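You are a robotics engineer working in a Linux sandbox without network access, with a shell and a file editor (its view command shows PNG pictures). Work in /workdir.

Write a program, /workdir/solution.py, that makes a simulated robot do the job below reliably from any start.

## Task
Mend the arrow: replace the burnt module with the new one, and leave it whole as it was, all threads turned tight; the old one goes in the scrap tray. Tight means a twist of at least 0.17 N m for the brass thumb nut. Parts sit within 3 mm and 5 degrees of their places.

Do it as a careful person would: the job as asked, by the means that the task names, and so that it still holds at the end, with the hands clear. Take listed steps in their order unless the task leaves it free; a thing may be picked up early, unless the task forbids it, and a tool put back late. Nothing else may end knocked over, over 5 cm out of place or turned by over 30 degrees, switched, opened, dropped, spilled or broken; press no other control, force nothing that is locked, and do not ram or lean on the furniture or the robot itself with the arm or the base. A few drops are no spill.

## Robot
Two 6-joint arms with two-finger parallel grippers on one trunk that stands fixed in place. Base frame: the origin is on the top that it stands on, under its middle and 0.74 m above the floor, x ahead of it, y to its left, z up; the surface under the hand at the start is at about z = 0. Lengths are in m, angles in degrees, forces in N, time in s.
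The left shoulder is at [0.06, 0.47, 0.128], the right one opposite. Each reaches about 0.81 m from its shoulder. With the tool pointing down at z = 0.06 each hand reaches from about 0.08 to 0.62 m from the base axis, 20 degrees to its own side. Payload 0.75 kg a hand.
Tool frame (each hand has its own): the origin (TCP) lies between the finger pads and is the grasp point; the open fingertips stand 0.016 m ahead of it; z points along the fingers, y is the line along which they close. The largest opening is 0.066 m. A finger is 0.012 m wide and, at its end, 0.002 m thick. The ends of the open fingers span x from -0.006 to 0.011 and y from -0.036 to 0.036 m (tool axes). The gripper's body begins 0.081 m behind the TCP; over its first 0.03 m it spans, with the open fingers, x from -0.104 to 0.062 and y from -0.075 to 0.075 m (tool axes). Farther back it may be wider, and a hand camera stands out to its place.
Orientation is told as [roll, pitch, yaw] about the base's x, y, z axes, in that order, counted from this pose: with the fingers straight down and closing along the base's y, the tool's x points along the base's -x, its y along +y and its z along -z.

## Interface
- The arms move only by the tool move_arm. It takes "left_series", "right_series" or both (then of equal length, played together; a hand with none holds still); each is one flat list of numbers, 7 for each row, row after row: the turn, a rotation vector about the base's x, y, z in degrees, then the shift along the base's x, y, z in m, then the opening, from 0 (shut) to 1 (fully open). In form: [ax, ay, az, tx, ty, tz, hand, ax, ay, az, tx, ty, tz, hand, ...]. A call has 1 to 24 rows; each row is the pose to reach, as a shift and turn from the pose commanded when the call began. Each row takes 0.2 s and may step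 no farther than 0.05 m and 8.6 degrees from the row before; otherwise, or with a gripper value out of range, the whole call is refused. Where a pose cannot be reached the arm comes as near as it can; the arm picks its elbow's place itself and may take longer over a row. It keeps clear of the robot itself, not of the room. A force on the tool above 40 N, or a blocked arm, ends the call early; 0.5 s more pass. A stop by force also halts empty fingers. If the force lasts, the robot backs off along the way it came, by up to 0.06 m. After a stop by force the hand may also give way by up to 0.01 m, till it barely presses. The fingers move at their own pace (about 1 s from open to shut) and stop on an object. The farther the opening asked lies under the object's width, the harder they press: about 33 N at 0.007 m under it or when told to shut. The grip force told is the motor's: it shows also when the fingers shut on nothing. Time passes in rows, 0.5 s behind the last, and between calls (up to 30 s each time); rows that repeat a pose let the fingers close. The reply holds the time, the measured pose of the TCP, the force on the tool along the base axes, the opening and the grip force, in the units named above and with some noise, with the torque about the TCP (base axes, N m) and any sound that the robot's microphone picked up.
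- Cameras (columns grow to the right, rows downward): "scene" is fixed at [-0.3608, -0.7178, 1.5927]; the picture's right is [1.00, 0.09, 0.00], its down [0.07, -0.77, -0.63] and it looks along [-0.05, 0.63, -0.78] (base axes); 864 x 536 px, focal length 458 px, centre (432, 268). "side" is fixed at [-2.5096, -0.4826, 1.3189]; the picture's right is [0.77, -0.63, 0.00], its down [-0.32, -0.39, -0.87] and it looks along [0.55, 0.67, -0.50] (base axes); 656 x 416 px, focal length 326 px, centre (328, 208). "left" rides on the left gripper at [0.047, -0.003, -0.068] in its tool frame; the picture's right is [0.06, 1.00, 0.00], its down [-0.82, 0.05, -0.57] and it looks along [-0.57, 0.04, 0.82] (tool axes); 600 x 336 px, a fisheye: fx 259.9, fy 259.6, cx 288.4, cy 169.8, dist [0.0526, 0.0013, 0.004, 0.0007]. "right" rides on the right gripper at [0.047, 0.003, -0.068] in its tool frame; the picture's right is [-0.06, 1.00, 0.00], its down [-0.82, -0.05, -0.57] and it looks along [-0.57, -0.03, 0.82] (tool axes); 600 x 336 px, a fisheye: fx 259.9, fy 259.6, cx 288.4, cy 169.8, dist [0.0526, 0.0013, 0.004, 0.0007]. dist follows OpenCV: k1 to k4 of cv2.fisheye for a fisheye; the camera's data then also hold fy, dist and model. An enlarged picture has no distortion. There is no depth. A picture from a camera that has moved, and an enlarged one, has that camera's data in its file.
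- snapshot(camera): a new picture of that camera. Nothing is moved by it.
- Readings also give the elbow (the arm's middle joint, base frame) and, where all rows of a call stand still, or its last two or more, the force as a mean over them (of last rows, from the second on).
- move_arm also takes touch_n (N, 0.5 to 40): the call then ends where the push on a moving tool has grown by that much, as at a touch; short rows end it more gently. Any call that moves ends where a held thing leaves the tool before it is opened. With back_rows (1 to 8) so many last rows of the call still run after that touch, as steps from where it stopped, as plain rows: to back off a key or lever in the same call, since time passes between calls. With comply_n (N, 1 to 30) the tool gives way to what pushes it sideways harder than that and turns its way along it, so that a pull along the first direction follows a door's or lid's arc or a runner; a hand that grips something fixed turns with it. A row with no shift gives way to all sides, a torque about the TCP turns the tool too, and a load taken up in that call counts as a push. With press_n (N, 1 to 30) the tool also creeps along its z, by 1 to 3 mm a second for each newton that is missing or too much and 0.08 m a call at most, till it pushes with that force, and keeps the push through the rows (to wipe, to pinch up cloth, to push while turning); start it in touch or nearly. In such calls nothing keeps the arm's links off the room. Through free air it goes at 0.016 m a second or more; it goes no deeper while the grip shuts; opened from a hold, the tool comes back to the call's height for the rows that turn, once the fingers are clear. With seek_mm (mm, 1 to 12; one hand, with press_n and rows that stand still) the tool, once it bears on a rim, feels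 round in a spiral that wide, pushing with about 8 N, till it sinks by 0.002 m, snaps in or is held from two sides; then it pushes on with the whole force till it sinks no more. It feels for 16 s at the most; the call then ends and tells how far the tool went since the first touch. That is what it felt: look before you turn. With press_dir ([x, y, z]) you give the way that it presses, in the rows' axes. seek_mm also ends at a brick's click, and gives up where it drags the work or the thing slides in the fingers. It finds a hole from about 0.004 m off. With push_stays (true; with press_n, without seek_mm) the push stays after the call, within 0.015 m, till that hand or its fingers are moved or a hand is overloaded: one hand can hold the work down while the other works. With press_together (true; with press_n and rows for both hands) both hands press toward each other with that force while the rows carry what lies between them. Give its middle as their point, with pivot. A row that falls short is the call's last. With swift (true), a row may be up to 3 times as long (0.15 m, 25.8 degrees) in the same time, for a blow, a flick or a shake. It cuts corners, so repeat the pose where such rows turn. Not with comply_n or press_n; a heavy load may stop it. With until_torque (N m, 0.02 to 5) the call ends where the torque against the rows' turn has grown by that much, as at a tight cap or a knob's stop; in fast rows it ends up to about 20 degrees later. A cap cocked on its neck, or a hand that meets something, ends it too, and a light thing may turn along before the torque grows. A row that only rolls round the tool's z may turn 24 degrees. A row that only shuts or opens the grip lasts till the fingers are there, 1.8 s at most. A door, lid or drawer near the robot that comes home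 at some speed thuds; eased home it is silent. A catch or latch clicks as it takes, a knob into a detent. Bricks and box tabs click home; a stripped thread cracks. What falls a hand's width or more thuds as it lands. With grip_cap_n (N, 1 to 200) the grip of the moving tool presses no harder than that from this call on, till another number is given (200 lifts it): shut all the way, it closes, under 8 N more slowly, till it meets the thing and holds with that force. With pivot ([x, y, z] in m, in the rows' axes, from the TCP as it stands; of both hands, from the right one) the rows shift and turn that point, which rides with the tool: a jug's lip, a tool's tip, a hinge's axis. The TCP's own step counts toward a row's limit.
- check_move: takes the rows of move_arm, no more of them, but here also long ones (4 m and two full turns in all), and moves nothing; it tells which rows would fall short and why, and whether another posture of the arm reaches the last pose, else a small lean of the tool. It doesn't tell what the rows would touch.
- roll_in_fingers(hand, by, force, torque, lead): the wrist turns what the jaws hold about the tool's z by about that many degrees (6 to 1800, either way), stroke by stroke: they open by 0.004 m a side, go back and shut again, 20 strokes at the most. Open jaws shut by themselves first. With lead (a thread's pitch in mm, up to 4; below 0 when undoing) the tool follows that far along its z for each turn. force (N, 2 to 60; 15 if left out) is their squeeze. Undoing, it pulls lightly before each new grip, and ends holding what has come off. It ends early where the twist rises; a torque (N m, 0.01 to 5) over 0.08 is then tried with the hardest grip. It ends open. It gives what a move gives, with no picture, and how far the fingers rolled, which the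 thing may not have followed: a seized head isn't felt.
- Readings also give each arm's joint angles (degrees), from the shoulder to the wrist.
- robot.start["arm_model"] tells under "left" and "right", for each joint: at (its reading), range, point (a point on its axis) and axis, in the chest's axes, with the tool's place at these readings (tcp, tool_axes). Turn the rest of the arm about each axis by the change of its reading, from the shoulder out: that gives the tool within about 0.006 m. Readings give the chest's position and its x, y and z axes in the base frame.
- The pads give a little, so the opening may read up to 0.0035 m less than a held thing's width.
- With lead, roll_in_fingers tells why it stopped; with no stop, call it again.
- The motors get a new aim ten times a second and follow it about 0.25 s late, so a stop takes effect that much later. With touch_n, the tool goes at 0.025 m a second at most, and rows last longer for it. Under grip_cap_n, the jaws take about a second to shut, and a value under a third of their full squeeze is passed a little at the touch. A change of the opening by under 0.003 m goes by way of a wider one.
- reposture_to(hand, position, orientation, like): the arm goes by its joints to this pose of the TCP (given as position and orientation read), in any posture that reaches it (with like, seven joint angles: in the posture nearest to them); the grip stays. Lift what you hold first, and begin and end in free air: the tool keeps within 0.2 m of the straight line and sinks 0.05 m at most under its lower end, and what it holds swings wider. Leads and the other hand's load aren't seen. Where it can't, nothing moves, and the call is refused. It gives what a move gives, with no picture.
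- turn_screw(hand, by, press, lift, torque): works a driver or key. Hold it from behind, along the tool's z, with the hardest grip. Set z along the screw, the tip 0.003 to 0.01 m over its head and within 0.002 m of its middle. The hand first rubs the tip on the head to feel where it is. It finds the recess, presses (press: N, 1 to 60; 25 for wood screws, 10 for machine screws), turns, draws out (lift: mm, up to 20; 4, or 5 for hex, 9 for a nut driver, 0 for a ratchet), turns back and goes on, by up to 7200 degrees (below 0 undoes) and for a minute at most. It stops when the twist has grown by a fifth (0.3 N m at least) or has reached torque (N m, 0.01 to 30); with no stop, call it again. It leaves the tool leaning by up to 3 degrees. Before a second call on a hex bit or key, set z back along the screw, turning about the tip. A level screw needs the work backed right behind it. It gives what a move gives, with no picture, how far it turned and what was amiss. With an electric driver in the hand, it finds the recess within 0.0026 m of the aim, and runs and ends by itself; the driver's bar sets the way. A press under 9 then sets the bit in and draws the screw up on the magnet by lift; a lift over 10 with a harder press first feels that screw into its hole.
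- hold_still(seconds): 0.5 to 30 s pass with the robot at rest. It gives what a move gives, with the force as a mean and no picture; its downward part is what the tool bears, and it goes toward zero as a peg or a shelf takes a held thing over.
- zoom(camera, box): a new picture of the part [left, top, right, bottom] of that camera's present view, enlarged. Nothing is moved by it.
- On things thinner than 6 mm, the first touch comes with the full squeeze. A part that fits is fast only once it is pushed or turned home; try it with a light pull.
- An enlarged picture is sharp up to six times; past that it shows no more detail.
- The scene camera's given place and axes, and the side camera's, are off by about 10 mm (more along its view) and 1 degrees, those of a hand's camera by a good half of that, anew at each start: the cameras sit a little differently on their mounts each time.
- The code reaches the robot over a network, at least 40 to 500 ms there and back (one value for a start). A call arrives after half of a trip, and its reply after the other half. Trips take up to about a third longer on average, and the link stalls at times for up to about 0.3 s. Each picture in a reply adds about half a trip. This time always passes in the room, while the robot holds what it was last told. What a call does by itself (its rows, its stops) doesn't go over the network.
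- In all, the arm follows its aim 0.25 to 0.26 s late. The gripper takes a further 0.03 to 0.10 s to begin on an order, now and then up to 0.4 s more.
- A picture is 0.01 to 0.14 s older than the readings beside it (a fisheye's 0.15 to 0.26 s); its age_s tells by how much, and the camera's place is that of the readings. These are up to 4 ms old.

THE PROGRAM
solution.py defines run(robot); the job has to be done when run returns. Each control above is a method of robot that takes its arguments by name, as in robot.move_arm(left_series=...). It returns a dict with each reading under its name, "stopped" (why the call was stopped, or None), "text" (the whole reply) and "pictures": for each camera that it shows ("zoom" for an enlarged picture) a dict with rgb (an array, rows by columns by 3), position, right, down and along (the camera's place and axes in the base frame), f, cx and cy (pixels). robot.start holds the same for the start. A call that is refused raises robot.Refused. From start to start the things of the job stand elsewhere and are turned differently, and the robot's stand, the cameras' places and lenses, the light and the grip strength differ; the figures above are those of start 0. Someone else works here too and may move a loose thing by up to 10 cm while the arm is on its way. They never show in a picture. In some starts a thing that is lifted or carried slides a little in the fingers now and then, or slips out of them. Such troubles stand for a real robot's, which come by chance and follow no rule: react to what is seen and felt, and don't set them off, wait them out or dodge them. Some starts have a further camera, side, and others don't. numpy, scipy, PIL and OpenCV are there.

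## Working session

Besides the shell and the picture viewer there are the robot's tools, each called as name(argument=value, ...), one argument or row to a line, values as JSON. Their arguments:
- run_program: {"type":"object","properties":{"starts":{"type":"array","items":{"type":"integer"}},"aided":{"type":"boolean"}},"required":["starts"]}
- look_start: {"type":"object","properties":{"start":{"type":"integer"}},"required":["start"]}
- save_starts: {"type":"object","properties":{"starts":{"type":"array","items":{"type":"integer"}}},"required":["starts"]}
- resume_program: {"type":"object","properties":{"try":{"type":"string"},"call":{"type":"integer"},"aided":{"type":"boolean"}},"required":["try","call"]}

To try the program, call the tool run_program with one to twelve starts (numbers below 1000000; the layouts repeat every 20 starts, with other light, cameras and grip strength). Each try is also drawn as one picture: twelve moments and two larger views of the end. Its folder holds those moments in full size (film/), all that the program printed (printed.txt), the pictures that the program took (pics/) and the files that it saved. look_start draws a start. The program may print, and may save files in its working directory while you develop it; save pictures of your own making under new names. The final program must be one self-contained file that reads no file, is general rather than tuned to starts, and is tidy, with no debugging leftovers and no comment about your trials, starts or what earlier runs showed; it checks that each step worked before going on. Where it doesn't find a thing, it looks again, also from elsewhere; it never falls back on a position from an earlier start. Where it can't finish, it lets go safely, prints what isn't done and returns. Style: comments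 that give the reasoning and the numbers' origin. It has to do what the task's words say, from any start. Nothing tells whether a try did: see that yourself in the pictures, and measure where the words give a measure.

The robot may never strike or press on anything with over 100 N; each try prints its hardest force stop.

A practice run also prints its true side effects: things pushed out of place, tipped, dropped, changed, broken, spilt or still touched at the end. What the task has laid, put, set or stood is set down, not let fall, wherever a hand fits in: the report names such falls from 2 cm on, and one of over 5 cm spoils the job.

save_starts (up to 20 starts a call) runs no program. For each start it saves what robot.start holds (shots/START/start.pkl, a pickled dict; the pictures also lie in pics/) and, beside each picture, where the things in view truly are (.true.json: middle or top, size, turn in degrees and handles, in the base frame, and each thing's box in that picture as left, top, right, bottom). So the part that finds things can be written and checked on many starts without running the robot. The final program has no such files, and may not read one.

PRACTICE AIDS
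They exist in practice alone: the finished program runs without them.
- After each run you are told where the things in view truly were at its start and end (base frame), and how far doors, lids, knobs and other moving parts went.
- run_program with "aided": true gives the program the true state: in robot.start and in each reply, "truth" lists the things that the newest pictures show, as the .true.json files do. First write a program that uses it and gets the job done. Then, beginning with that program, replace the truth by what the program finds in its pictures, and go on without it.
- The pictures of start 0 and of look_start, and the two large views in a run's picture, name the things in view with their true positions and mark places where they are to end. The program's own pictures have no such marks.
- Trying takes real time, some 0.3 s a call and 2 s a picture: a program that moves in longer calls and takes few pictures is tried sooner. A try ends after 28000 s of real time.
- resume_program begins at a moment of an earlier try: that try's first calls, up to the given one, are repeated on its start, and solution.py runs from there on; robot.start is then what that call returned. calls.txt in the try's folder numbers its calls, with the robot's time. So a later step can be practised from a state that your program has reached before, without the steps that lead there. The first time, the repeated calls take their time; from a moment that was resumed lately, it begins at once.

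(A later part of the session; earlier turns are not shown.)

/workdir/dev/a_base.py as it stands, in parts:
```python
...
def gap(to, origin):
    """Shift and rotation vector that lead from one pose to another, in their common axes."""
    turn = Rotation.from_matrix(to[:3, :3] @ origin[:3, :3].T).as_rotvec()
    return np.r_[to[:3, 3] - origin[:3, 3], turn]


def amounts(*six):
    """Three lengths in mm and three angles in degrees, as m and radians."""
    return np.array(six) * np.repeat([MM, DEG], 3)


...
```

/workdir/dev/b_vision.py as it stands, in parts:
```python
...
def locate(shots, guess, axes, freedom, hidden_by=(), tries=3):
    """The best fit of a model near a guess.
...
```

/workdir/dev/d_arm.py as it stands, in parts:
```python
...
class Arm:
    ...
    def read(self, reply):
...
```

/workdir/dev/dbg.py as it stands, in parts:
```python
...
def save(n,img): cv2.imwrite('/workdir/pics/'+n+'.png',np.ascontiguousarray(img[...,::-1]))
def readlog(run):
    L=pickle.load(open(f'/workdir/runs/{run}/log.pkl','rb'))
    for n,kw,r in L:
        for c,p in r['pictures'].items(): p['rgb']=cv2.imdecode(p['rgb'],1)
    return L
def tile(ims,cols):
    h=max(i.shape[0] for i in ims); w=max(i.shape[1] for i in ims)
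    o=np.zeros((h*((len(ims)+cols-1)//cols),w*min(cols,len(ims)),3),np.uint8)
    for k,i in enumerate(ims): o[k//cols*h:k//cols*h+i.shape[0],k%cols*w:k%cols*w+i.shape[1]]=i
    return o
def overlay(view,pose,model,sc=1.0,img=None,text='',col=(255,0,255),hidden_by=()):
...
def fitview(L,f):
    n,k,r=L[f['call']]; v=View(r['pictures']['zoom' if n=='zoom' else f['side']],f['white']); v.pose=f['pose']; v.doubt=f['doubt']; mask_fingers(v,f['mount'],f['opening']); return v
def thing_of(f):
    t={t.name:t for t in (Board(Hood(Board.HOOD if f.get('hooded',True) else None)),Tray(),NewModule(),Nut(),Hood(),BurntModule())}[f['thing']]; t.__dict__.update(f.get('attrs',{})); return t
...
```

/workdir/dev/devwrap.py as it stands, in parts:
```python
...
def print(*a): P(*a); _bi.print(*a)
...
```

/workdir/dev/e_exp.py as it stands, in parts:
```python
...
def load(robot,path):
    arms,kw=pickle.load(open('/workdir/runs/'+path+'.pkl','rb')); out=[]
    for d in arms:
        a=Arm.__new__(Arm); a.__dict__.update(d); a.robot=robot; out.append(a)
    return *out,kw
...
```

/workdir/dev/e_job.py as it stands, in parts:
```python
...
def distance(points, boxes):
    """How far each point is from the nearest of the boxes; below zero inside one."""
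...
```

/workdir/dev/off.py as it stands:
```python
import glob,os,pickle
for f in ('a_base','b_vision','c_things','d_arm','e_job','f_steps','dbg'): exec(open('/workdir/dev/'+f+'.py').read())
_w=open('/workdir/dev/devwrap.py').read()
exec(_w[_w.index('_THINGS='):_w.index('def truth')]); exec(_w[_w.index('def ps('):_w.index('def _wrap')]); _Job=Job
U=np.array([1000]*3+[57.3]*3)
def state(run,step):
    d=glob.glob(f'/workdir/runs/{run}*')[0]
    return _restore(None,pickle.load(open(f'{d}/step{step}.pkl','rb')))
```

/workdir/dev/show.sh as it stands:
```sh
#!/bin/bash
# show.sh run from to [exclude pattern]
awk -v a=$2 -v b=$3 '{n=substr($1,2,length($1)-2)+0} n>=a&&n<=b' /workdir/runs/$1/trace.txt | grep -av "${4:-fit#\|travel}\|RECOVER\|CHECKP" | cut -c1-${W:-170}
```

```bash
cd /workdir/dev; W=190 ./show.sh 046_start514 244 332 "new module 0\|new module 1\|held" | head -100
```

```text
[245]   set_down 7.2 -> (297.9,-119.5,34.9,y-96.8,t20.2) F [ 0.  -1.3  3.1] load (297.8,-122.7,6.1,y-6.4,t0.9) 
[249]   fit#78 burnt module 1.00/70 (297.9,-121.9,6.8,y-6.4,t0.1) d=[ 0.34  0.15  0.97 -0.13  0.    0.09] s=0.6 
[249] ===== fit_module
[250] travel left (227.3,-19.4,110.0,y-96.8,t0.0) miss [-2.39 -0.78  2.23 -0.42  0.14 -0.38] q [ 70.  34.  62.   3.  83. -28.] sag [-0.21 -1.22  0.69  0.08 -1.4   0.02] 
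[251] FOUND new module (226.8,-20.3,1.0,y-80.2,t0.1) back 0.421 
[252] travel left (226.9,-20.2,56.0,y-170.2,t0.1) miss [ 1.51  0.03  3.19 -0.41 -0.22  0.22] q [  70.   36.   68.    3.   74. -101.] sag [-0.08 -0.79  0.55  0.16 -1.23 -0.08] 
[254]   settle [ 0.71  0.79  0.56 -0.32 -0.02  0.18] 
[260]   settle [-0.61 -0.03  0.88  0.48  0.2   0.  ] 
[262]   settle [-0.31 -0.38  0.92  0.37  0.12 -0.  ] 
[263] GRIP new module left 0.0226 (226.5,-20.5,29.2,y-170.3,t0.3) 
[267] travel left (349.0,80.8,60.3,y-176.2,t0.6) miss [ 1.42 -1.52  4.95 -0.27 -0.5   0.17] q [  53.   30.   79.    2.   70. -124.] sag [ 0.01 -0.92  0.65  0.21 -1.41  0.17] 
[268]   fit#85 sign 0.49/80 (330.3,154.0,0.1,y-85.8,t0.0) d=[ 1.14 -0.65  0.12  0.01 -0.03  0.27] s=0.7 
[268]   fit#86 sign 0.72/122 (330.6,149.4,2.8,y-85.9,t0.2) d=[ 1.39 -5.33  2.82  0.2  -0.03  0.25] s=0.7 
[268]   over_seat [-3.69  0.34 24.24  0.51 -0.7  -0.07] 
[271]   settle [-0.7   0.13 -1.35 -0.28 -0.04 -0.36] 
[272]   fit#88 sign 0.72/107 (330.6,149.4,2.4,y-85.9,t0.1) d=[-0.01  0.02  2.39  0.07  0.01 -0.02] s=0.7 
[272]   fit#89 sign 0.72/107 (330.6,149.3,2.4,y-85.9,t0.1) d=[-0.01  0.    2.39  0.07  0.02 -0.02] s=0.8 
[272]   over_seat [-0.03 -0.66 18.97 -0.06 -0.26 -0.33] 
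[273]   fit#91 sign 0.71/105 (330.5,149.5,2.4,y-85.9,t0.1) d=[-0.06  0.17  2.38  0.08  0.01  0.01] s=0.8 
[273]   fit#92 sign 0.71/105 (330.5,149.5,2.4,y-85.9,t0.1) d=[-0.06  0.16  2.38  0.08  0.01  0.01] s=0.8 
[273]   over_seat [ 0.14 -0.63 18.98 -0.1  -0.35 -0.36] 
[275]   settle [ 0.45  0.06  0.68  0.23 -0.11  0.1 ] 
[276]   fit#94 sign 0.76/108 (330.5,149.2,2.7,y-85.9,t0.1) d=[-0.01 -0.32  2.69  0.12 -0.06  0.01] s=0.8 
[276]   over_seat [-0.38  0.54  9.4   0.24  0.11  0.1 ] 
[277]   set_down 9.4 -> (351.6,74.1,44.7,y-175.9,t1.1) F [ 2.1 -1.7 12.9] load (352.2,74.3,18.3,y-85.8,t0.6) 
[278]   press left 10 -> (351.6,74.0,44.5,y-175.9,t1.1) F [-1.6  2.4 15. ] other [-0.4 -0.8 -0.3] 
[279]   press left 16 -> (351.5,73.9,44.3,y-175.9,t1.1) F [ 3.3 -4.2 24.2] other [0.3 0.1 0. ] 
[280]   fit#96 sign 0.83/80 (330.1,154.4,1.7,y-86.0,t0.2) d=[-0.42  5.26  1.67  0.05  0.24 -0.11] s=0.7 
[280]   over_seat [ 6.96  1.04  4.68  0.72 -0.81  0.17] 
[280] Trying again: the new module stands on the socket's rim.
[283] travel left (350.4,80.4,59.7,y-176.1,t0.9) miss [ 0.67 -1.37  2.55 -0.54 -0.37  0.09] q [  53.   30.   78.    2.   71. -124.] sag [-0.02 -1.31  0.6   0.16 -1.19 -0.08] 
[284]   fit#98 sign 0.52/83 (330.5,154.1,-0.0,y-85.9,t0.0) d=[ 0.44 -0.39 -0.02  0.01 -0.03  0.1 ] s=0.7 
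[284]   fit#99 sign 0.74/123 (330.8,149.2,2.9,y-85.9,t0.1) d=[ 0.71 -5.26  2.89  0.13 -0.06  0.06] s=0.7 
[284]   over_seat [-3.65  0.46 21.34 -0.39 -0.63  0.09] 
[285]   settle [-1.15  1.04  1.64 -0.34 -0.15 -0.3 ] 
[286]   fit#101 sign 0.76/121 (330.2,149.6,2.5,y-85.8,t0.1) d=[-0.59  0.43  2.48  0.1  -0.02  0.11] s=0.7 
[286]   over_seat [-0.56 -0.7  21.97 -0.19 -0.29 -0.5 ] 
[287]   fit#103 sign 0.76/121 (330.2,149.6,2.5,y-85.8,t0.1) d=[-0.02  0.03  2.47  0.12 -0.02  0.01] s=0.7 
[287]   over_seat [-0.53 -0.75 21.93 -0.56 -0.29 -0.51] 
[288]   settle [ 0.08 -0.01  1.34  0.24  0.24  0.24] 
[289]   fit#105 sign 0.77/114 (330.3,149.6,2.3,y-85.9,t0.0) d=[ 0.12  0.04  2.32 -0.01 -0.04 -0.12] s=0.8 
[289]   over_seat [-0.03  0.14 10.37 -0.11  0.36  0.33] 
[290]   set_down 10.4 -> (350.9,73.7,44.6,y-175.7,t2.0) F [ 3.7 -3.4 12. ] load (351.6,73.8,18.4,y-85.6,t0.4) 
[291]   press left 10 -> (351.0,73.4,44.4,y-175.7,t2.2) F [-1.6  3.8 14.6] other [ 0.1 -0.3 -0.3] 
[292]   press left 16 -> (351.1,73.2,44.2,y-175.7,t2.1) F [ 0.2 -0.2 24.3] other [-0.3 -0.2 -0.2] 
[293]   fit#107 sign 0.79/77 (329.6,154.5,1.6,y-85.9,t0.2) d=[-0.65  4.84  1.62  0.04  0.21 -0.02] s=0.7 
[293]   over_seat [ 7.64  1.2   4.67  0.71 -0.68  0.3 ] 
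[293] Trying again: the new module stands on the socket's rim.
[297] travel left (159.6,59.8,56.0,y-175.9,t1.8) miss [ 0.27 -2.87  5.94 -0.79 -0.19 -0.06] q [  76.   19.   97.    1.   63. -100.] sag [ 0.01 -0.5   0.52  0.05 -1.34  0.21] 
[300]   set_down 6.2 -> (160.3,59.9,28.1,y-176.0,t2.0) F [-0.8  0.5 12. ] load (160.6,59.8,1.4,y-85.7,t0.4) 
[305] travel left (160.6,59.5,110.0,y-175.6,t0.0) miss [-1.88 -0.07  0.91  0.11 -0.07 -0.41] q [  76.   15.   92.    2.   72. -101.] sag [-0.3  -0.43 -0.02  0.29 -1.22 -0.12] 
[306] FOUND new module (161.0,59.4,0.4,y-85.7,t0.0) back 0.421 
[307] travel left (161.0,59.4,55.4,y-175.7,t0.0) miss [ 0.88 -1.9   2.64 -0.42  0.03 -0.06] q [  75.   19.   97.    3.   62. -102.] sag [-0.19 -0.32  0.37  0.26 -1.32 -0.12] 
[309]   settle [ 0.31  0.36 -0.82  0.05  0.2   0.08] 
[311]   settle [ 0.49  0.59  0.92 -0.14  0.05  0.14] 
[312]   settle [ 0.49  0.48  0.61 -0.14  0.02  0.17] 
[313] GRIP new module left 0.0226 (161.3,60.6,27.0,y-175.8,t0.2) 
[317] travel left (350.9,80.6,59.1,y-175.8,t0.1) miss [ 1.3  -2.64  1.34  0.01 -0.03 -0.31] q [  52.   31.   78.    3.   71. -125.] sag [ 0.01 -0.95  0.98  0.05 -1.78  0.32] 
[318]   fit#117 sign 0.53/83 (330.8,154.1,0.1,y-85.9,t0.1) d=[ 1.1  -0.43  0.07  0.01 -0.05  0.05] s=0.7 
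[318]   fit#118 sign 0.72/118 (331.1,148.8,3.0,y-85.9,t0.2) d=[ 1.42 -5.67  2.96  0.16 -0.07  0.03] s=0.8 
[318]   over_seat [-2.96  1.44 17.55  3.43 -0.02  0.02] 
[320]   settle [ 0.05 -0.65  1.12 -0.45 -0.32  0.18] 
[321]   fit#120 sign 0.68/94 (330.3,149.3,2.3,y-86.1,t0.2) d=[-0.8   0.47  2.29  0.2  -0.07 -0.17] s=0.8 
[321]   fit#121 sign 0.68/100 (329.7,154.8,2.0,y-86.2,t0.2) d=[-1.36  6.04  2.01  0.23 -0.06 -0.29] s=0.4 
[321]   over_seat [ 1.22  1.15 22.04  0.64 -0.5   0.41] 
[322]   fit#123 sign 0.69/96 (330.2,149.3,2.1,y-86.0,t0.2) d=[-0.09  0.06  2.14  0.17 -0.11  0.07] s=0.8 
[322]   fit#124 sign 0.70/97 (330.3,149.2,2.3,y-85.9,t0.2) d=[-0.   -0.09  2.26  0.16 -0.1   0.12] s=0.9 
[322]   over_seat [ 1.3   1.22 22.19  0.8  -0.48  0.34] 
[323]   settle [ 0.09 -0.11 -0.04 -0.34 -0.08 -0.33] 
[324]   fit#126 sign 0.64/74 (330.5,149.6,2.3,y-86.2,t0.2) d=[ 0.35  0.32  2.3   0.14 -0.07 -0.18] s=0.8 
[324]   fit#127 sign 0.80/88 (330.1,155.2,2.2,y-86.2,t0.2) d=[-0.11  5.87  2.23  0.24  0.02 -0.25] s=0.3 
[324]   over_seat [ 5.94  0.1   8.94  0.04 -0.47 -0.1 ] 
[326]   settle [ 0.23 -0.38 -1.79  0.32  0.06  0.03] 
[327]   fit#129 sign 0.75/86 (330.2,154.9,2.2,y-86.1,t0.2) d=[ 0.1  -0.26  2.24  0.15 -0.14  0.12] s=0.3 
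[327]   fit#130 sign 0.75/86 (330.2,154.9,2.2,y-86.1,t0.2) d=[ 0.1  -0.27  2.24  0.16 -0.13  0.12] s=0.3 
[327]   over_seat [ 0.1  -0.01  6.97 -0.34  0.35 -0.05] 
[328]   HEARD snap
[328]   set_down 7.0 -> (351.3,80.9,41.8,y-176.3,t4.2) F [-0.5 -2.   6.5] load (349.8,81.0,13.9,y-86.1,t0.6) 
[332]   fit#131 sign 0.75/123 (328.9,154.7,0.7,y-85.8,t0.4) d=[-1.24 -0.2   0.7  -0.39  0.06  0.31] s=0.3 
[332]   fit#132 sign 0.75/123 (328.9,154.7,0.7,y-85.8,t0.4) d=[-1.24 -0.2   0.7  -0.39  0.05  0.31] s=0.3 
[332]   off_seat new module [-0.01 -0.5  -0.02  0.04 -0.06 -0.17] 
[332] ===== fit_hood
```

```bash
cd /workdir/dev; cat > sf2.py <<'E'
exec(open('/workdir/dev/lib.py').read())
import sys,glob,os
run=os.path.basename(glob.glob(f'/workdir/runs/{sys.argv[1]}*')[0])
L=readlog(run); F=pickle.load(open(f'/workdir/runs/{run}/fits.pkl','rb')); ims=[]
for i in sys.argv[2:]:
    f=F[int(i)]; v=fitview(L,f); hid=[b for b in f['hiders'] if distance(f['guess'][None,:3,3],[b])[0]>-.003]
    ims.append(overlay(v,f['fit'],thing_of(f).model,1.5,text=f"#{i} c{f['call']} {f['thing']} {f['share']:.2f}/{f['count']}",hidden_by=hid))
save('fit',tile(ims,2))
E
cat lib.py; python3 sf2.py 046_start514 85 86 96 131
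```

```text
for f in ('a_base','b_vision','c_things','d_arm','dbg'): exec(open('/workdir/dev/'+f+'.py').read())
import pickle
class Fake:
    def __init__(s,L): s.start=L[0][2]
def cmds(L,side):
    A=Arm(Fake(L),side); C=frame(DOWN[:3,:3],A.pose[:3,3]); out=[]
    for i,(n,kw,r) in enumerate(L):
        if n=='move_arm' and kw.get(side+'_series'):
            s=np.array(kw[side+'_series']).reshape(-1,7)
            C=frame(spin(*s[-1,:3]*DEG)[:3,:3]@C[:3,:3],C[:3,3]+s[-1,3:6])
            q0=A.q; A.read(r); qc=A.joints_for(C,A.q)
            out.append((i,q0,A.q,qc,r))
    return outTraceback (most recent call last):
  File "/workdir/dev/sf2.py", line 6, in <module>
    f=F[int(i)]; v=fitview(L,f); hid=[b for b in f['hiders'] if distance(f['guess'][None,:3,3],[b])[0]>-.003]
                                                                ^^^^^^^^
NameError: name 'distance' is not defined. Did you mean: 'isinstance'?
```

View /workdir/pics/fit.png

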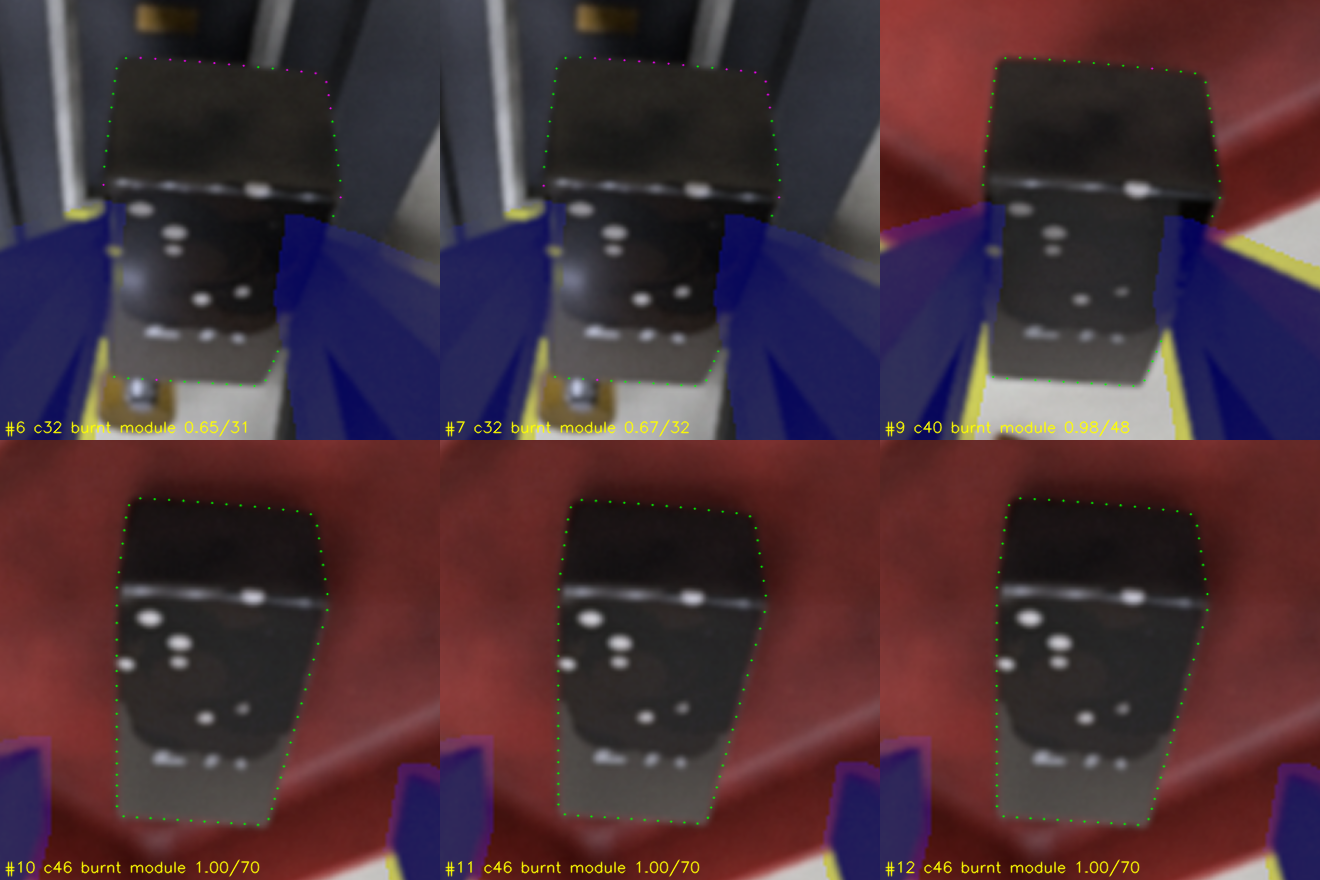

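```bash
cd /workdir/dev; sed -i "s#/workdir/dev/lib.py#/workdir/dev/off.py#" sf2.py; python3 sf2.py 046_start514 85 86 96 131 && echo ok
```

```text
ok
```

View /workdir/pics/fit.png

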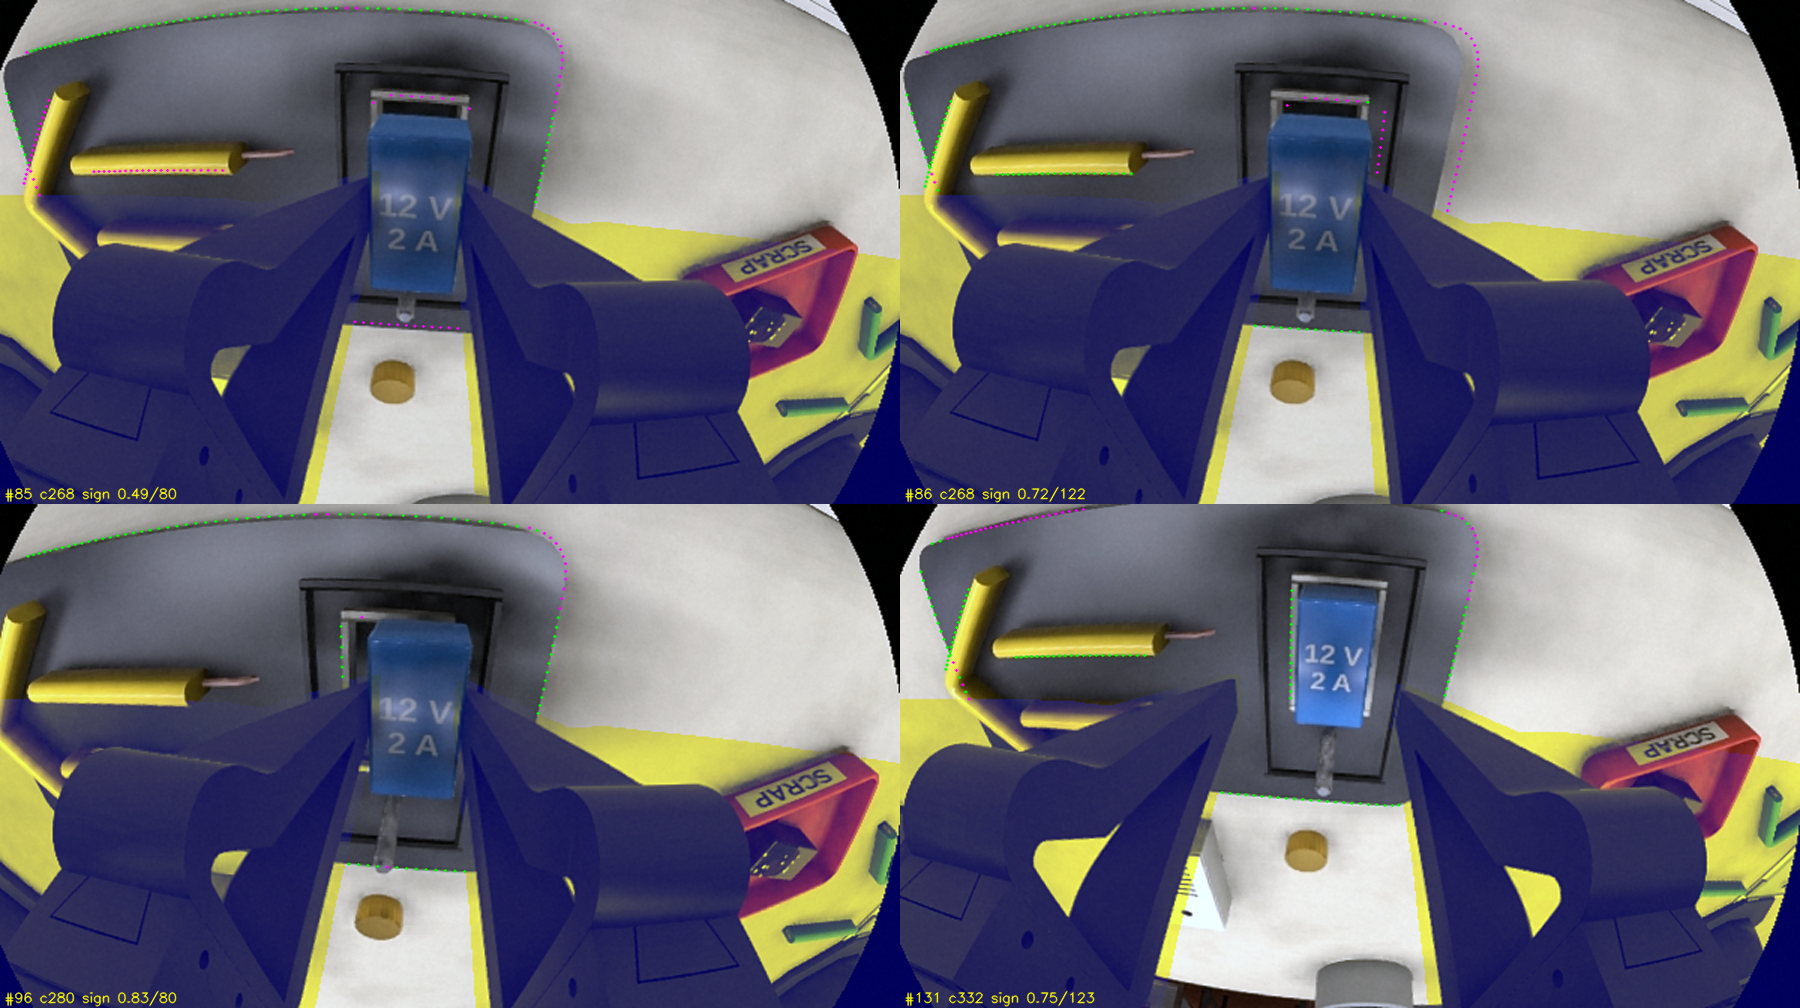

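```bash
cd /workdir/dev; grep -a "calib\|mount" ../runs/046_start514/trace.txt | cut -c1-200; cat > t78.py <<'E'
exec(open('off.py').read())
import sys
run=sys.argv[1]; L=readlog(run); F=pickle.load(open(f'/workdir/runs/{run}/fits.pkl','rb')); seen=set()
print({k:v for k,v in L[0][2]['pictures']['left'].items() if k!='rgb'})
for i,f in enumerate(F):
    if f['thing']!='sign' or f['call'] in seen: continue
    seen.add(f['call'])
    if not int(sys.argv[2])<=f['call']<=int(sys.argv[3]): continue
    v=fitview(L,f); hid=[b for b in f['hiders'] if distance(f['guess'][None,:3,3],[b])[0]>-.003]
    v.doubt=amounts(4,4,4,2,2,2)
    g=locate([(v,thing_of(f).model)],f['guess'],f['pivot'],f['freedom'],hid,tries=4)
    print(i,f['call'],f['side'],f"{f['share']:.2f}/{f['count']} -> {g.share:.2f}/{g.count}",gap(f['fit'],f['guess'])*U,gap(g.pose,f['guess'])*U,flush=True)
E
python3 t78.py 046_start514 0 380
```

```text
[4] mount [ 50.4    1.77 -77.05] 
[10] calib [ 0.09  0.04  0.03 -1.58 -0.08 -0.35] [-0.  0.  0. -0. -0. -0.] board (333.7,150.2,-0.0,y-86.8,t0.0) 
[13] calib [ 0.03 -0.64  0.86 -2.29  0.06  1.67] [-0.  0. -0. -0. -0. -0.] board (333.2,156.9,-0.0,y-85.1,t0.0) 
[15] calib [ 0.01 -0.43  0.58 -2.55  0.39  2.11] [ 0.  0.  0.  0. -0. -0.] board (334.1,158.8,-0.0,y-84.5,t0.0) 
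[17] calib [ 0.   -0.11  0.15 -2.56  0.71  1.78] [ 0.  0.  0.  0. -0.  0.] board (334.6,158.6,-0.0,y-84.9,t0.0) 
[21] mount [ 46.14   1.5  -60.87] 
[23] calib [ 0.62 -0.1   0.14 -2.56  0.71  1.79] [ 0.02  0.74 -0.84 -0.44  1.39  4.19] board (331.3,155.7,0.0,y-85.5,t0.0) 
[26] calib [ 0.03 -0.08  0.11 -2.57  0.72  1.84] [-0.71  1.53 -2.22  0.99  2.15  1.74] board (334.5,158.4,-0.0,y-84.9,t0.0) 
[29] calib [ 0.97  0.01 -0.   -2.59  0.75  1.97] [-0.03  0.27  0.01 -0.23  1.    4.1 ] board (329.7,153.5,0.0,y-85.7,t0.0) 
[32] calib [ 1.   -0.01  0.02 -2.59  0.74  1.94] [-0.03  0.23  0.07 -0.19  0.98  4.15] board (329.4,153.5,0.0,y-85.8,t0.0) 
[453]   STOP stopped in row 10 (left hand): the torque grew by the amount asked; the commanded pose is now the measured one
{'position': array([0.34, 0.27, 0.28]), 'right': array([-0.06,  1.  ,  0.01]), 'down': array([0.83, 0.04, 0.56]), 'along': array([ 0.56,  0.04, -0.83]), 'f': 259.9, 'cx': 288.4, 'cy': 169.8, 'fy': 259.6, 'dist': array([0.05, 0.  , 0.  , 0.  ]), 'model': 'fisheye', 'age_s': 0.227}
0 6 left 0.17/32 -> 0.17/31 [21.46 -9.73  8.31 -0.7  -2.34 -0.83] [-3.69 -7.67 -6.05 -1.04  0.82 -0.65]
2 8 left 1.00/127 -> 1.00/127 [ 0.9  -2.32 -0.04 -0.91  1.82  1.57] [ 0.91 -2.28 -0.42 -0.7   1.37  1.5 ]
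3 10 left 0.92/158 -> 0.88/151 [ 3.55  3.52 -0.08 -0.97  1.26  0.45] [ 4.09  3.73 -1.13 -0.37  0.79  0.76]
4 13 left 0.95/147 -> 0.94/147 [ 1.15  0.44 -2.39 -0.89  0.61 -0.47] [ 1.18  0.51 -2.27 -1.02  0.61 -0.44]
5 15 left 0.96/186 -> 0.96/186 [ 0.33  1.98  0.42 -0.11 -0.29  0.48] [ 0.33  1.97  0.42 -0.11 -0.3   0.49]
6 17 left 0.99/257 -> 0.99/257 [-0.69  1.04  0.41 -0.28  0.06 -0.15] [-0.69  1.04  0.41 -0.28  0.06 -0.16]
7 23 right 0.93/173 -> 0.93/173 [-5.23  0.49  6.35  0.4  -2.28  2.73] [-5.23  0.49  6.37  0.38 -2.22  2.72]
8 26 right 0.96/314 -> 0.96/314 [-1.35  1.5   0.32  0.33 -0.04 -0.16] [-1.35  1.51  0.32  0.33 -0.04 -0.16]
9 29 right 0.93/231 -> 0.93/231 [-0.89 -4.89 -1.22 -0.1   0.3   0.7 ] [-0.9  -4.89 -1.21 -0.1   0.3   0.7 ]
10 32 right 0.97/307 -> 0.98/308 [-0.05  0.13 -0.14 -0.04 -0.19 -0.07] [-0.05  0.15 -0.15 -0.03 -0.2  -0.07]
35 53 left 0.98/98 -> 1.00/100 [ 1.09  1.65  0.98  0.14  0.06 -0.11] [ 0.78  1.55  1.33  0.15  0.25 -0.08]
36 55 left 0.95/190 -> 0.94/189 [-1.11 -1.11  1.28  0.16 -0.14 -0.  ] [-1.09 -1.17  1.25  0.25 -0.21  0.  ]
37 58 left 0.95/242 -> 0.95/242 [-0.56 -0.57  0.22 -0.4  -0.14 -0.03] [-0.53 -0.62  0.26 -0.46 -0.22 -0.02]
38 60 left 0.94/228 -> 0.94/228 [-0.04 -0.11  0.32 -0.42 -0.14 -0.04] [-0.01 -0.15  0.33 -0.48 -0.2  -0.04]
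39 64 left 0.91/182 -> 0.91/182 [-0.11 -0.12  0.48 -0.44 -0.15  0.03] [-0.06 -0.16  0.45 -0.51 -0.2   0.02]
40 71 left 0.91/178 -> 0.91/179 [ 0.05  0.18  0.37 -0.41 -0.17  0.04] [ 0.12  0.12  0.29 -0.51 -0.22  0.01]
42 88 left 0.93/181 -> 0.93/180 [ 0.07 -0.02  0.41 -0.48 -0.13 -0.07] [ 0.11 -0.05  0.38 -0.56 -0.15 -0.09]
44 97 left 0.93/190 -> 0.92/190 [ 0.7  -0.42  0.55 -0.44 -0.16  0.4 ] [ 0.74 -0.46  0.53 -0.5  -0.23  0.4 ]
46 108 left 0.93/184 -> 0.93/184 [-0.29  0.42  0.35 -0.42 -0.1  -0.2 ] [-0.26  0.39  0.34 -0.48 -0.12 -0.22]
48 122 left 0.92/189 -> 0.92/190 [-0.63  0.38  0.53 -0.47 -0.01 -0.24] [-0.59  0.34  0.5  -0.55 -0.02 -0.26]
50 136 left 0.92/183 -> 0.92/180 [ 0.12  0.16  0.36 -0.48 -0.09  0.02] [ 0.17  0.1   0.32 -0.6  -0.09 -0.02]
52 145 left 0.93/196 -> 0.93/196 [ 0.59 -0.55  0.36 -0.51 -0.11  0.2 ] [ 0.63 -0.6   0.35 -0.58 -0.15  0.19]
54 155 left 0.93/189 -> 0.93/189 [-0.35  0.49  0.32 -0.51 -0.07 -0.07] [-0.3   0.44  0.32 -0.6  -0.09 -0.09]
56 166 left 0.94/199 -> 0.94/202 [ 0.27  0.09  0.33 -0.53 -0.07  0.02] [ 0.3   0.05  0.32 -0.6  -0.09  0.01]
59 175 left 0.90/214 -> 0.91/215 [-0.13  0.65  0.84 -0.32  0.21 -0.1 ] [-0.15  0.64  0.76 -0.37  0.34 -0.1 ]
62 185 left 0.91/160 -> 0.95/165 [ 1.27  0.54  0.62 -0.01 -0.14 -0.01] [ 1.26  0.56  0.66 -0.05 -0.19 -0.04]
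63 187 left 0.91/280 -> 0.91/281 [-0.72 -0.48  0.68 -0.25 -0.04  0.11] [-0.73 -0.49  0.68 -0.27 -0.02  0.1 ]
64 189 left 0.93/280 -> 0.93/280 [-0.27 -0.14  0.81 -0.22 -0.    0.04] [-0.29 -0.15  0.81 -0.24  0.02  0.04]
65 192 left 0.93/247 -> 0.93/247 [-0.09 -0.23  0.57 -0.26 -0.03  0.07] [-0.1  -0.23  0.57 -0.28 -0.02  0.07]
69 207 left 0.85/180 -> 0.86/181 [ 3.14 -0.09 -0.13  0.    0.21 -0.21] [ 2.96 -0.05 -0.01 -0.01  0.29 -0.2 ]
70 211 right 0.93/180 -> 0.93/177 [-4.36  1.04  0.47  0.27  0.11  0.01] [-4.36  1.11  0.4   0.33  0.13  0.03]
71 213 right 0.91/162 -> 0.92/164 [ 0.12 -0.18  0.2   0.23 -0.04  0.08] [ 0.16 -0.07  0.05  0.35 -0.05  0.11]
72 219 left 0.92/107 -> 0.92/109 [ 0.29 -1.25  0.28 -0.31  0.04  0.15] [ 0.35 -1.22  0.3  -0.39 -0.02  0.19]
73 221 left 0.93/104 -> 0.92/105 [-0.   -0.07  0.39 -0.37  0.04  0.02] [ 0.08 -0.05  0.43 -0.46 -0.04  0.06]
74 225 left 0.96/81 -> 0.99/82 [ 0.87  0.29  1.17 -0.08 -0.16 -0.47] [ 1.22  0.48  1.47  0.05 -0.23 -0.66]
85 268 left 0.49/80 -> 0.73/123 [ 1.14 -0.65  0.12  0.01 -0.03  0.27] [ 1.47 -5.14  2.89 -0.08 -0.43  0.24]
88 272 left 0.72/107 -> 0.75/111 [-0.01  0.02  2.39  0.07  0.01 -0.02] [ 0.05  0.03  2.47 -0.08 -0.23 -0.04]
91 273 left 0.71/105 -> 0.73/107 [-0.06  0.17  2.38  0.08  0.01  0.01] [-0.    0.18  2.45 -0.07 -0.22 -0.01]
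94 276 left 0.76/108 -> 0.76/104 [-0.01 -0.32  2.69  0.12 -0.06  0.01] [ 0.08 -0.21  2.72 -0.13 -0.42  0.01]
96 280 left 0.83/80 -> 0.83/80 [-0.42  5.26  1.67  0.05  0.24 -0.11] [-0.45  5.27  1.83  0.15  0.4  -0.1 ]
98 284 left 0.52/83 -> 0.74/123 [ 0.44 -0.39 -0.02  0.01 -0.03  0.1 ] [ 0.79 -5.02  2.94 -0.15 -0.47  0.06]
101 286 left 0.76/121 -> 0.75/120 [-0.59  0.43  2.48  0.1  -0.02  0.11] [-0.53  0.36  2.58  0.02 -0.19  0.1 ]
103 287 left 0.76/121 -> 0.75/120 [-0.02  0.03  2.47  0.12 -0.02  0.01] [ 0.03 -0.06  2.56  0.06 -0.17 -0.01]
105 289 left 0.77/114 -> 0.78/115 [ 0.12  0.04  2.32 -0.01 -0.04 -0.12] [ 0.18  0.24  2.32 -0.24 -0.33 -0.12]
107 293 left 0.79/77 -> 0.80/78 [-0.65  4.84  1.62  0.04  0.21 -0.02] [-0.67  4.86  1.91  0.21  0.34 -0.01]
117 318 left 0.53/83 -> 0.76/125 [ 1.1  -0.43  0.07  0.01 -0.05  0.05] [ 1.38 -4.94  2.79 -0.28 -0.6   0.01]
120 321 left 0.68/94 -> 0.69/100 [-0.8   0.47  2.29  0.2  -0.07 -0.17] [-1.21  6.06  2.39  0.43  0.06 -0.26]
123 322 left 0.69/96 -> 0.71/97 [-0.09  0.06  2.14  0.17 -0.11  0.07] [ 0.25 -0.33  2.52 -0.01 -0.35  0.2 ]
126 324 left 0.64/74 -> 0.81/88 [ 0.35  0.32  2.3   0.14 -0.07 -0.18] [-0.    5.91  2.48  0.4   0.06 -0.32]
129 327 left 0.75/86 -> 0.78/89 [ 0.1  -0.26  2.24  0.15 -0.14  0.12] [ 0.22 -0.14  2.35  0.04 -0.34  0.16]
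131 332 left 0.75/123 -> 0.76/130 [-1.24 -0.2   0.7  -0.39  0.06  0.31] [-1.17 -0.3   0.84 -0.53  0.3   0.72]
140 347 left 0.92/91 -> 0.92/91 [ 0.23  0.08  0.7   0.2   0.01 -0.18] [ 0.2  -0.26  0.37  0.8   0.23 -0.25]
142 350 left 0.96/117 -> 0.95/116 [ 0.04 -0.18  0.86  0.37  0.03 -0.1 ] [ 0.11 -0.48  0.6   0.75  0.06 -0.07]
144 351 left 0.95/116 -> 0.95/115 [0.21 0.11 0.81 0.36 0.04 0.02] [ 0.27 -0.17  0.57  0.72  0.09  0.05]
146 355 left 0.87/86 -> 0.88/87 [-0.25  0.08  0.7  -0.02 -0.05  0.19] [-0.24  0.14  0.76 -0.08 -0.11  0.19]
148 358 left 0.90/82 -> 0.90/83 [ 0.09 -0.09  0.82 -0.08 -0.09 -0.  ] [ 0.07 -0.01  0.88 -0.17 -0.11 -0.03]
149 362 left 0.88/123 -> 0.89/125 [ 0.12  0.19  0.72  0.06 -0.24  0.06] [ 0.18  0.12  0.7   0.2  -0.37  0.08]
158 378 left 0.95/233 -> 0.95/232 [-0.48  0.33  0.43 -0.04 -0.3  -0.14] [-0.42  0.32  0.49 -0.04 -0.49 -0.14]
160 380 left 0.95/242 -> 0.95/244 [ 0.23 -0.13  0.59 -0.09 -0.43 -0.  ] [ 0.27 -0.13  0.59 -0.1  -0.55 -0.  ]
```

```bash
cd /workdir/dev; ls; wc -l a_base.py b_vision.py c_things.py d_arm.py e_job.py f_steps.py; cat mk.sh; ls ../runs | tail -30
```

```text
a_base.py
b_vision.py
bak
bak2
bak3
bak4
c_things.py
d_arm.py
dbg.py
devwrap.py
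dry.py
dry0.txt
dry1.txt
e_exp.py
e_job.py
f_steps.py
he.pkl
k0.py
lib.py
logger.py
mk.sh
off.py
old_b.py
old_c.py
old_d.py
old_f.py
pics.py
refit.py
sf2.py
show.sh
showfit.py
sub.py
sum.sh
t1.py
t10.py
t11.py
t12.py
t13.py
t14.py
t15.py
t16.py
t17.py
t18.py
t19.py
t2.py
t20.py
t21.py
t22.py
t23.py
t24.py
t25.py
t26.py
t27.py
t3.py
t30.py
t31.py
t32.py
t4.py
t40.py
t41.py
t5.py
t50.py
t51.py
t52.py
t6.py
t60.py
t61.py
t62.py
t63.py
t64.py
t65.py
t66.py
t67.py
t68.py
t69.py
t7.py
t70.py
t71.py
t72.py
t73.py
t74.py
t75.py
t76.py
t76.txt
t77.py
t78.py
t8.py
t9.py
two.pkl
unused.py
v0.py
v1.py
x1.py
x10.py
x11.py
x12.py
x13.py
x14.py
x15.py
x2.py
x3.py
x4.py
x5.py
x6.py
x7.py
x8.py
x9.py
   112 a_base.py
   311 b_vision.py
   316 c_things.py
   266 d_arm.py
   418 e_job.py
   542 f_steps.py
  1965 total
#!/bin/bash
# mk.sh "cfg" [extra.py]   |   mk.sh final
cd /workdir/dev
if [ "$1" = final ]; then cat a_base.py b_vision.py c_things.py d_arm.py e_job.py f_steps.py > ../solution.py
else (cat a_base.py b_vision.py c_things.py d_arm.py e_job.py f_steps.py $2; sed "s/^#CFG/$1/" devwrap.py) > ../solution.py; fi
python3 -m py_compile ../solution.py && wc -l ../solution.py
042_start315
042_start316
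042_start318
042_start319
043_start300
044_start303
045_start400
045_start401
045_start402
045_start403
045_start404
045_start405
045_start406
045_start407
045_start408
045_start409
045_start410
045_start419
046_start511
046_start512
046_start513
046_start514
046_start515
046_start516
046_start517
046_start518
046_start520
046_start521
046_start526
046_start529
```

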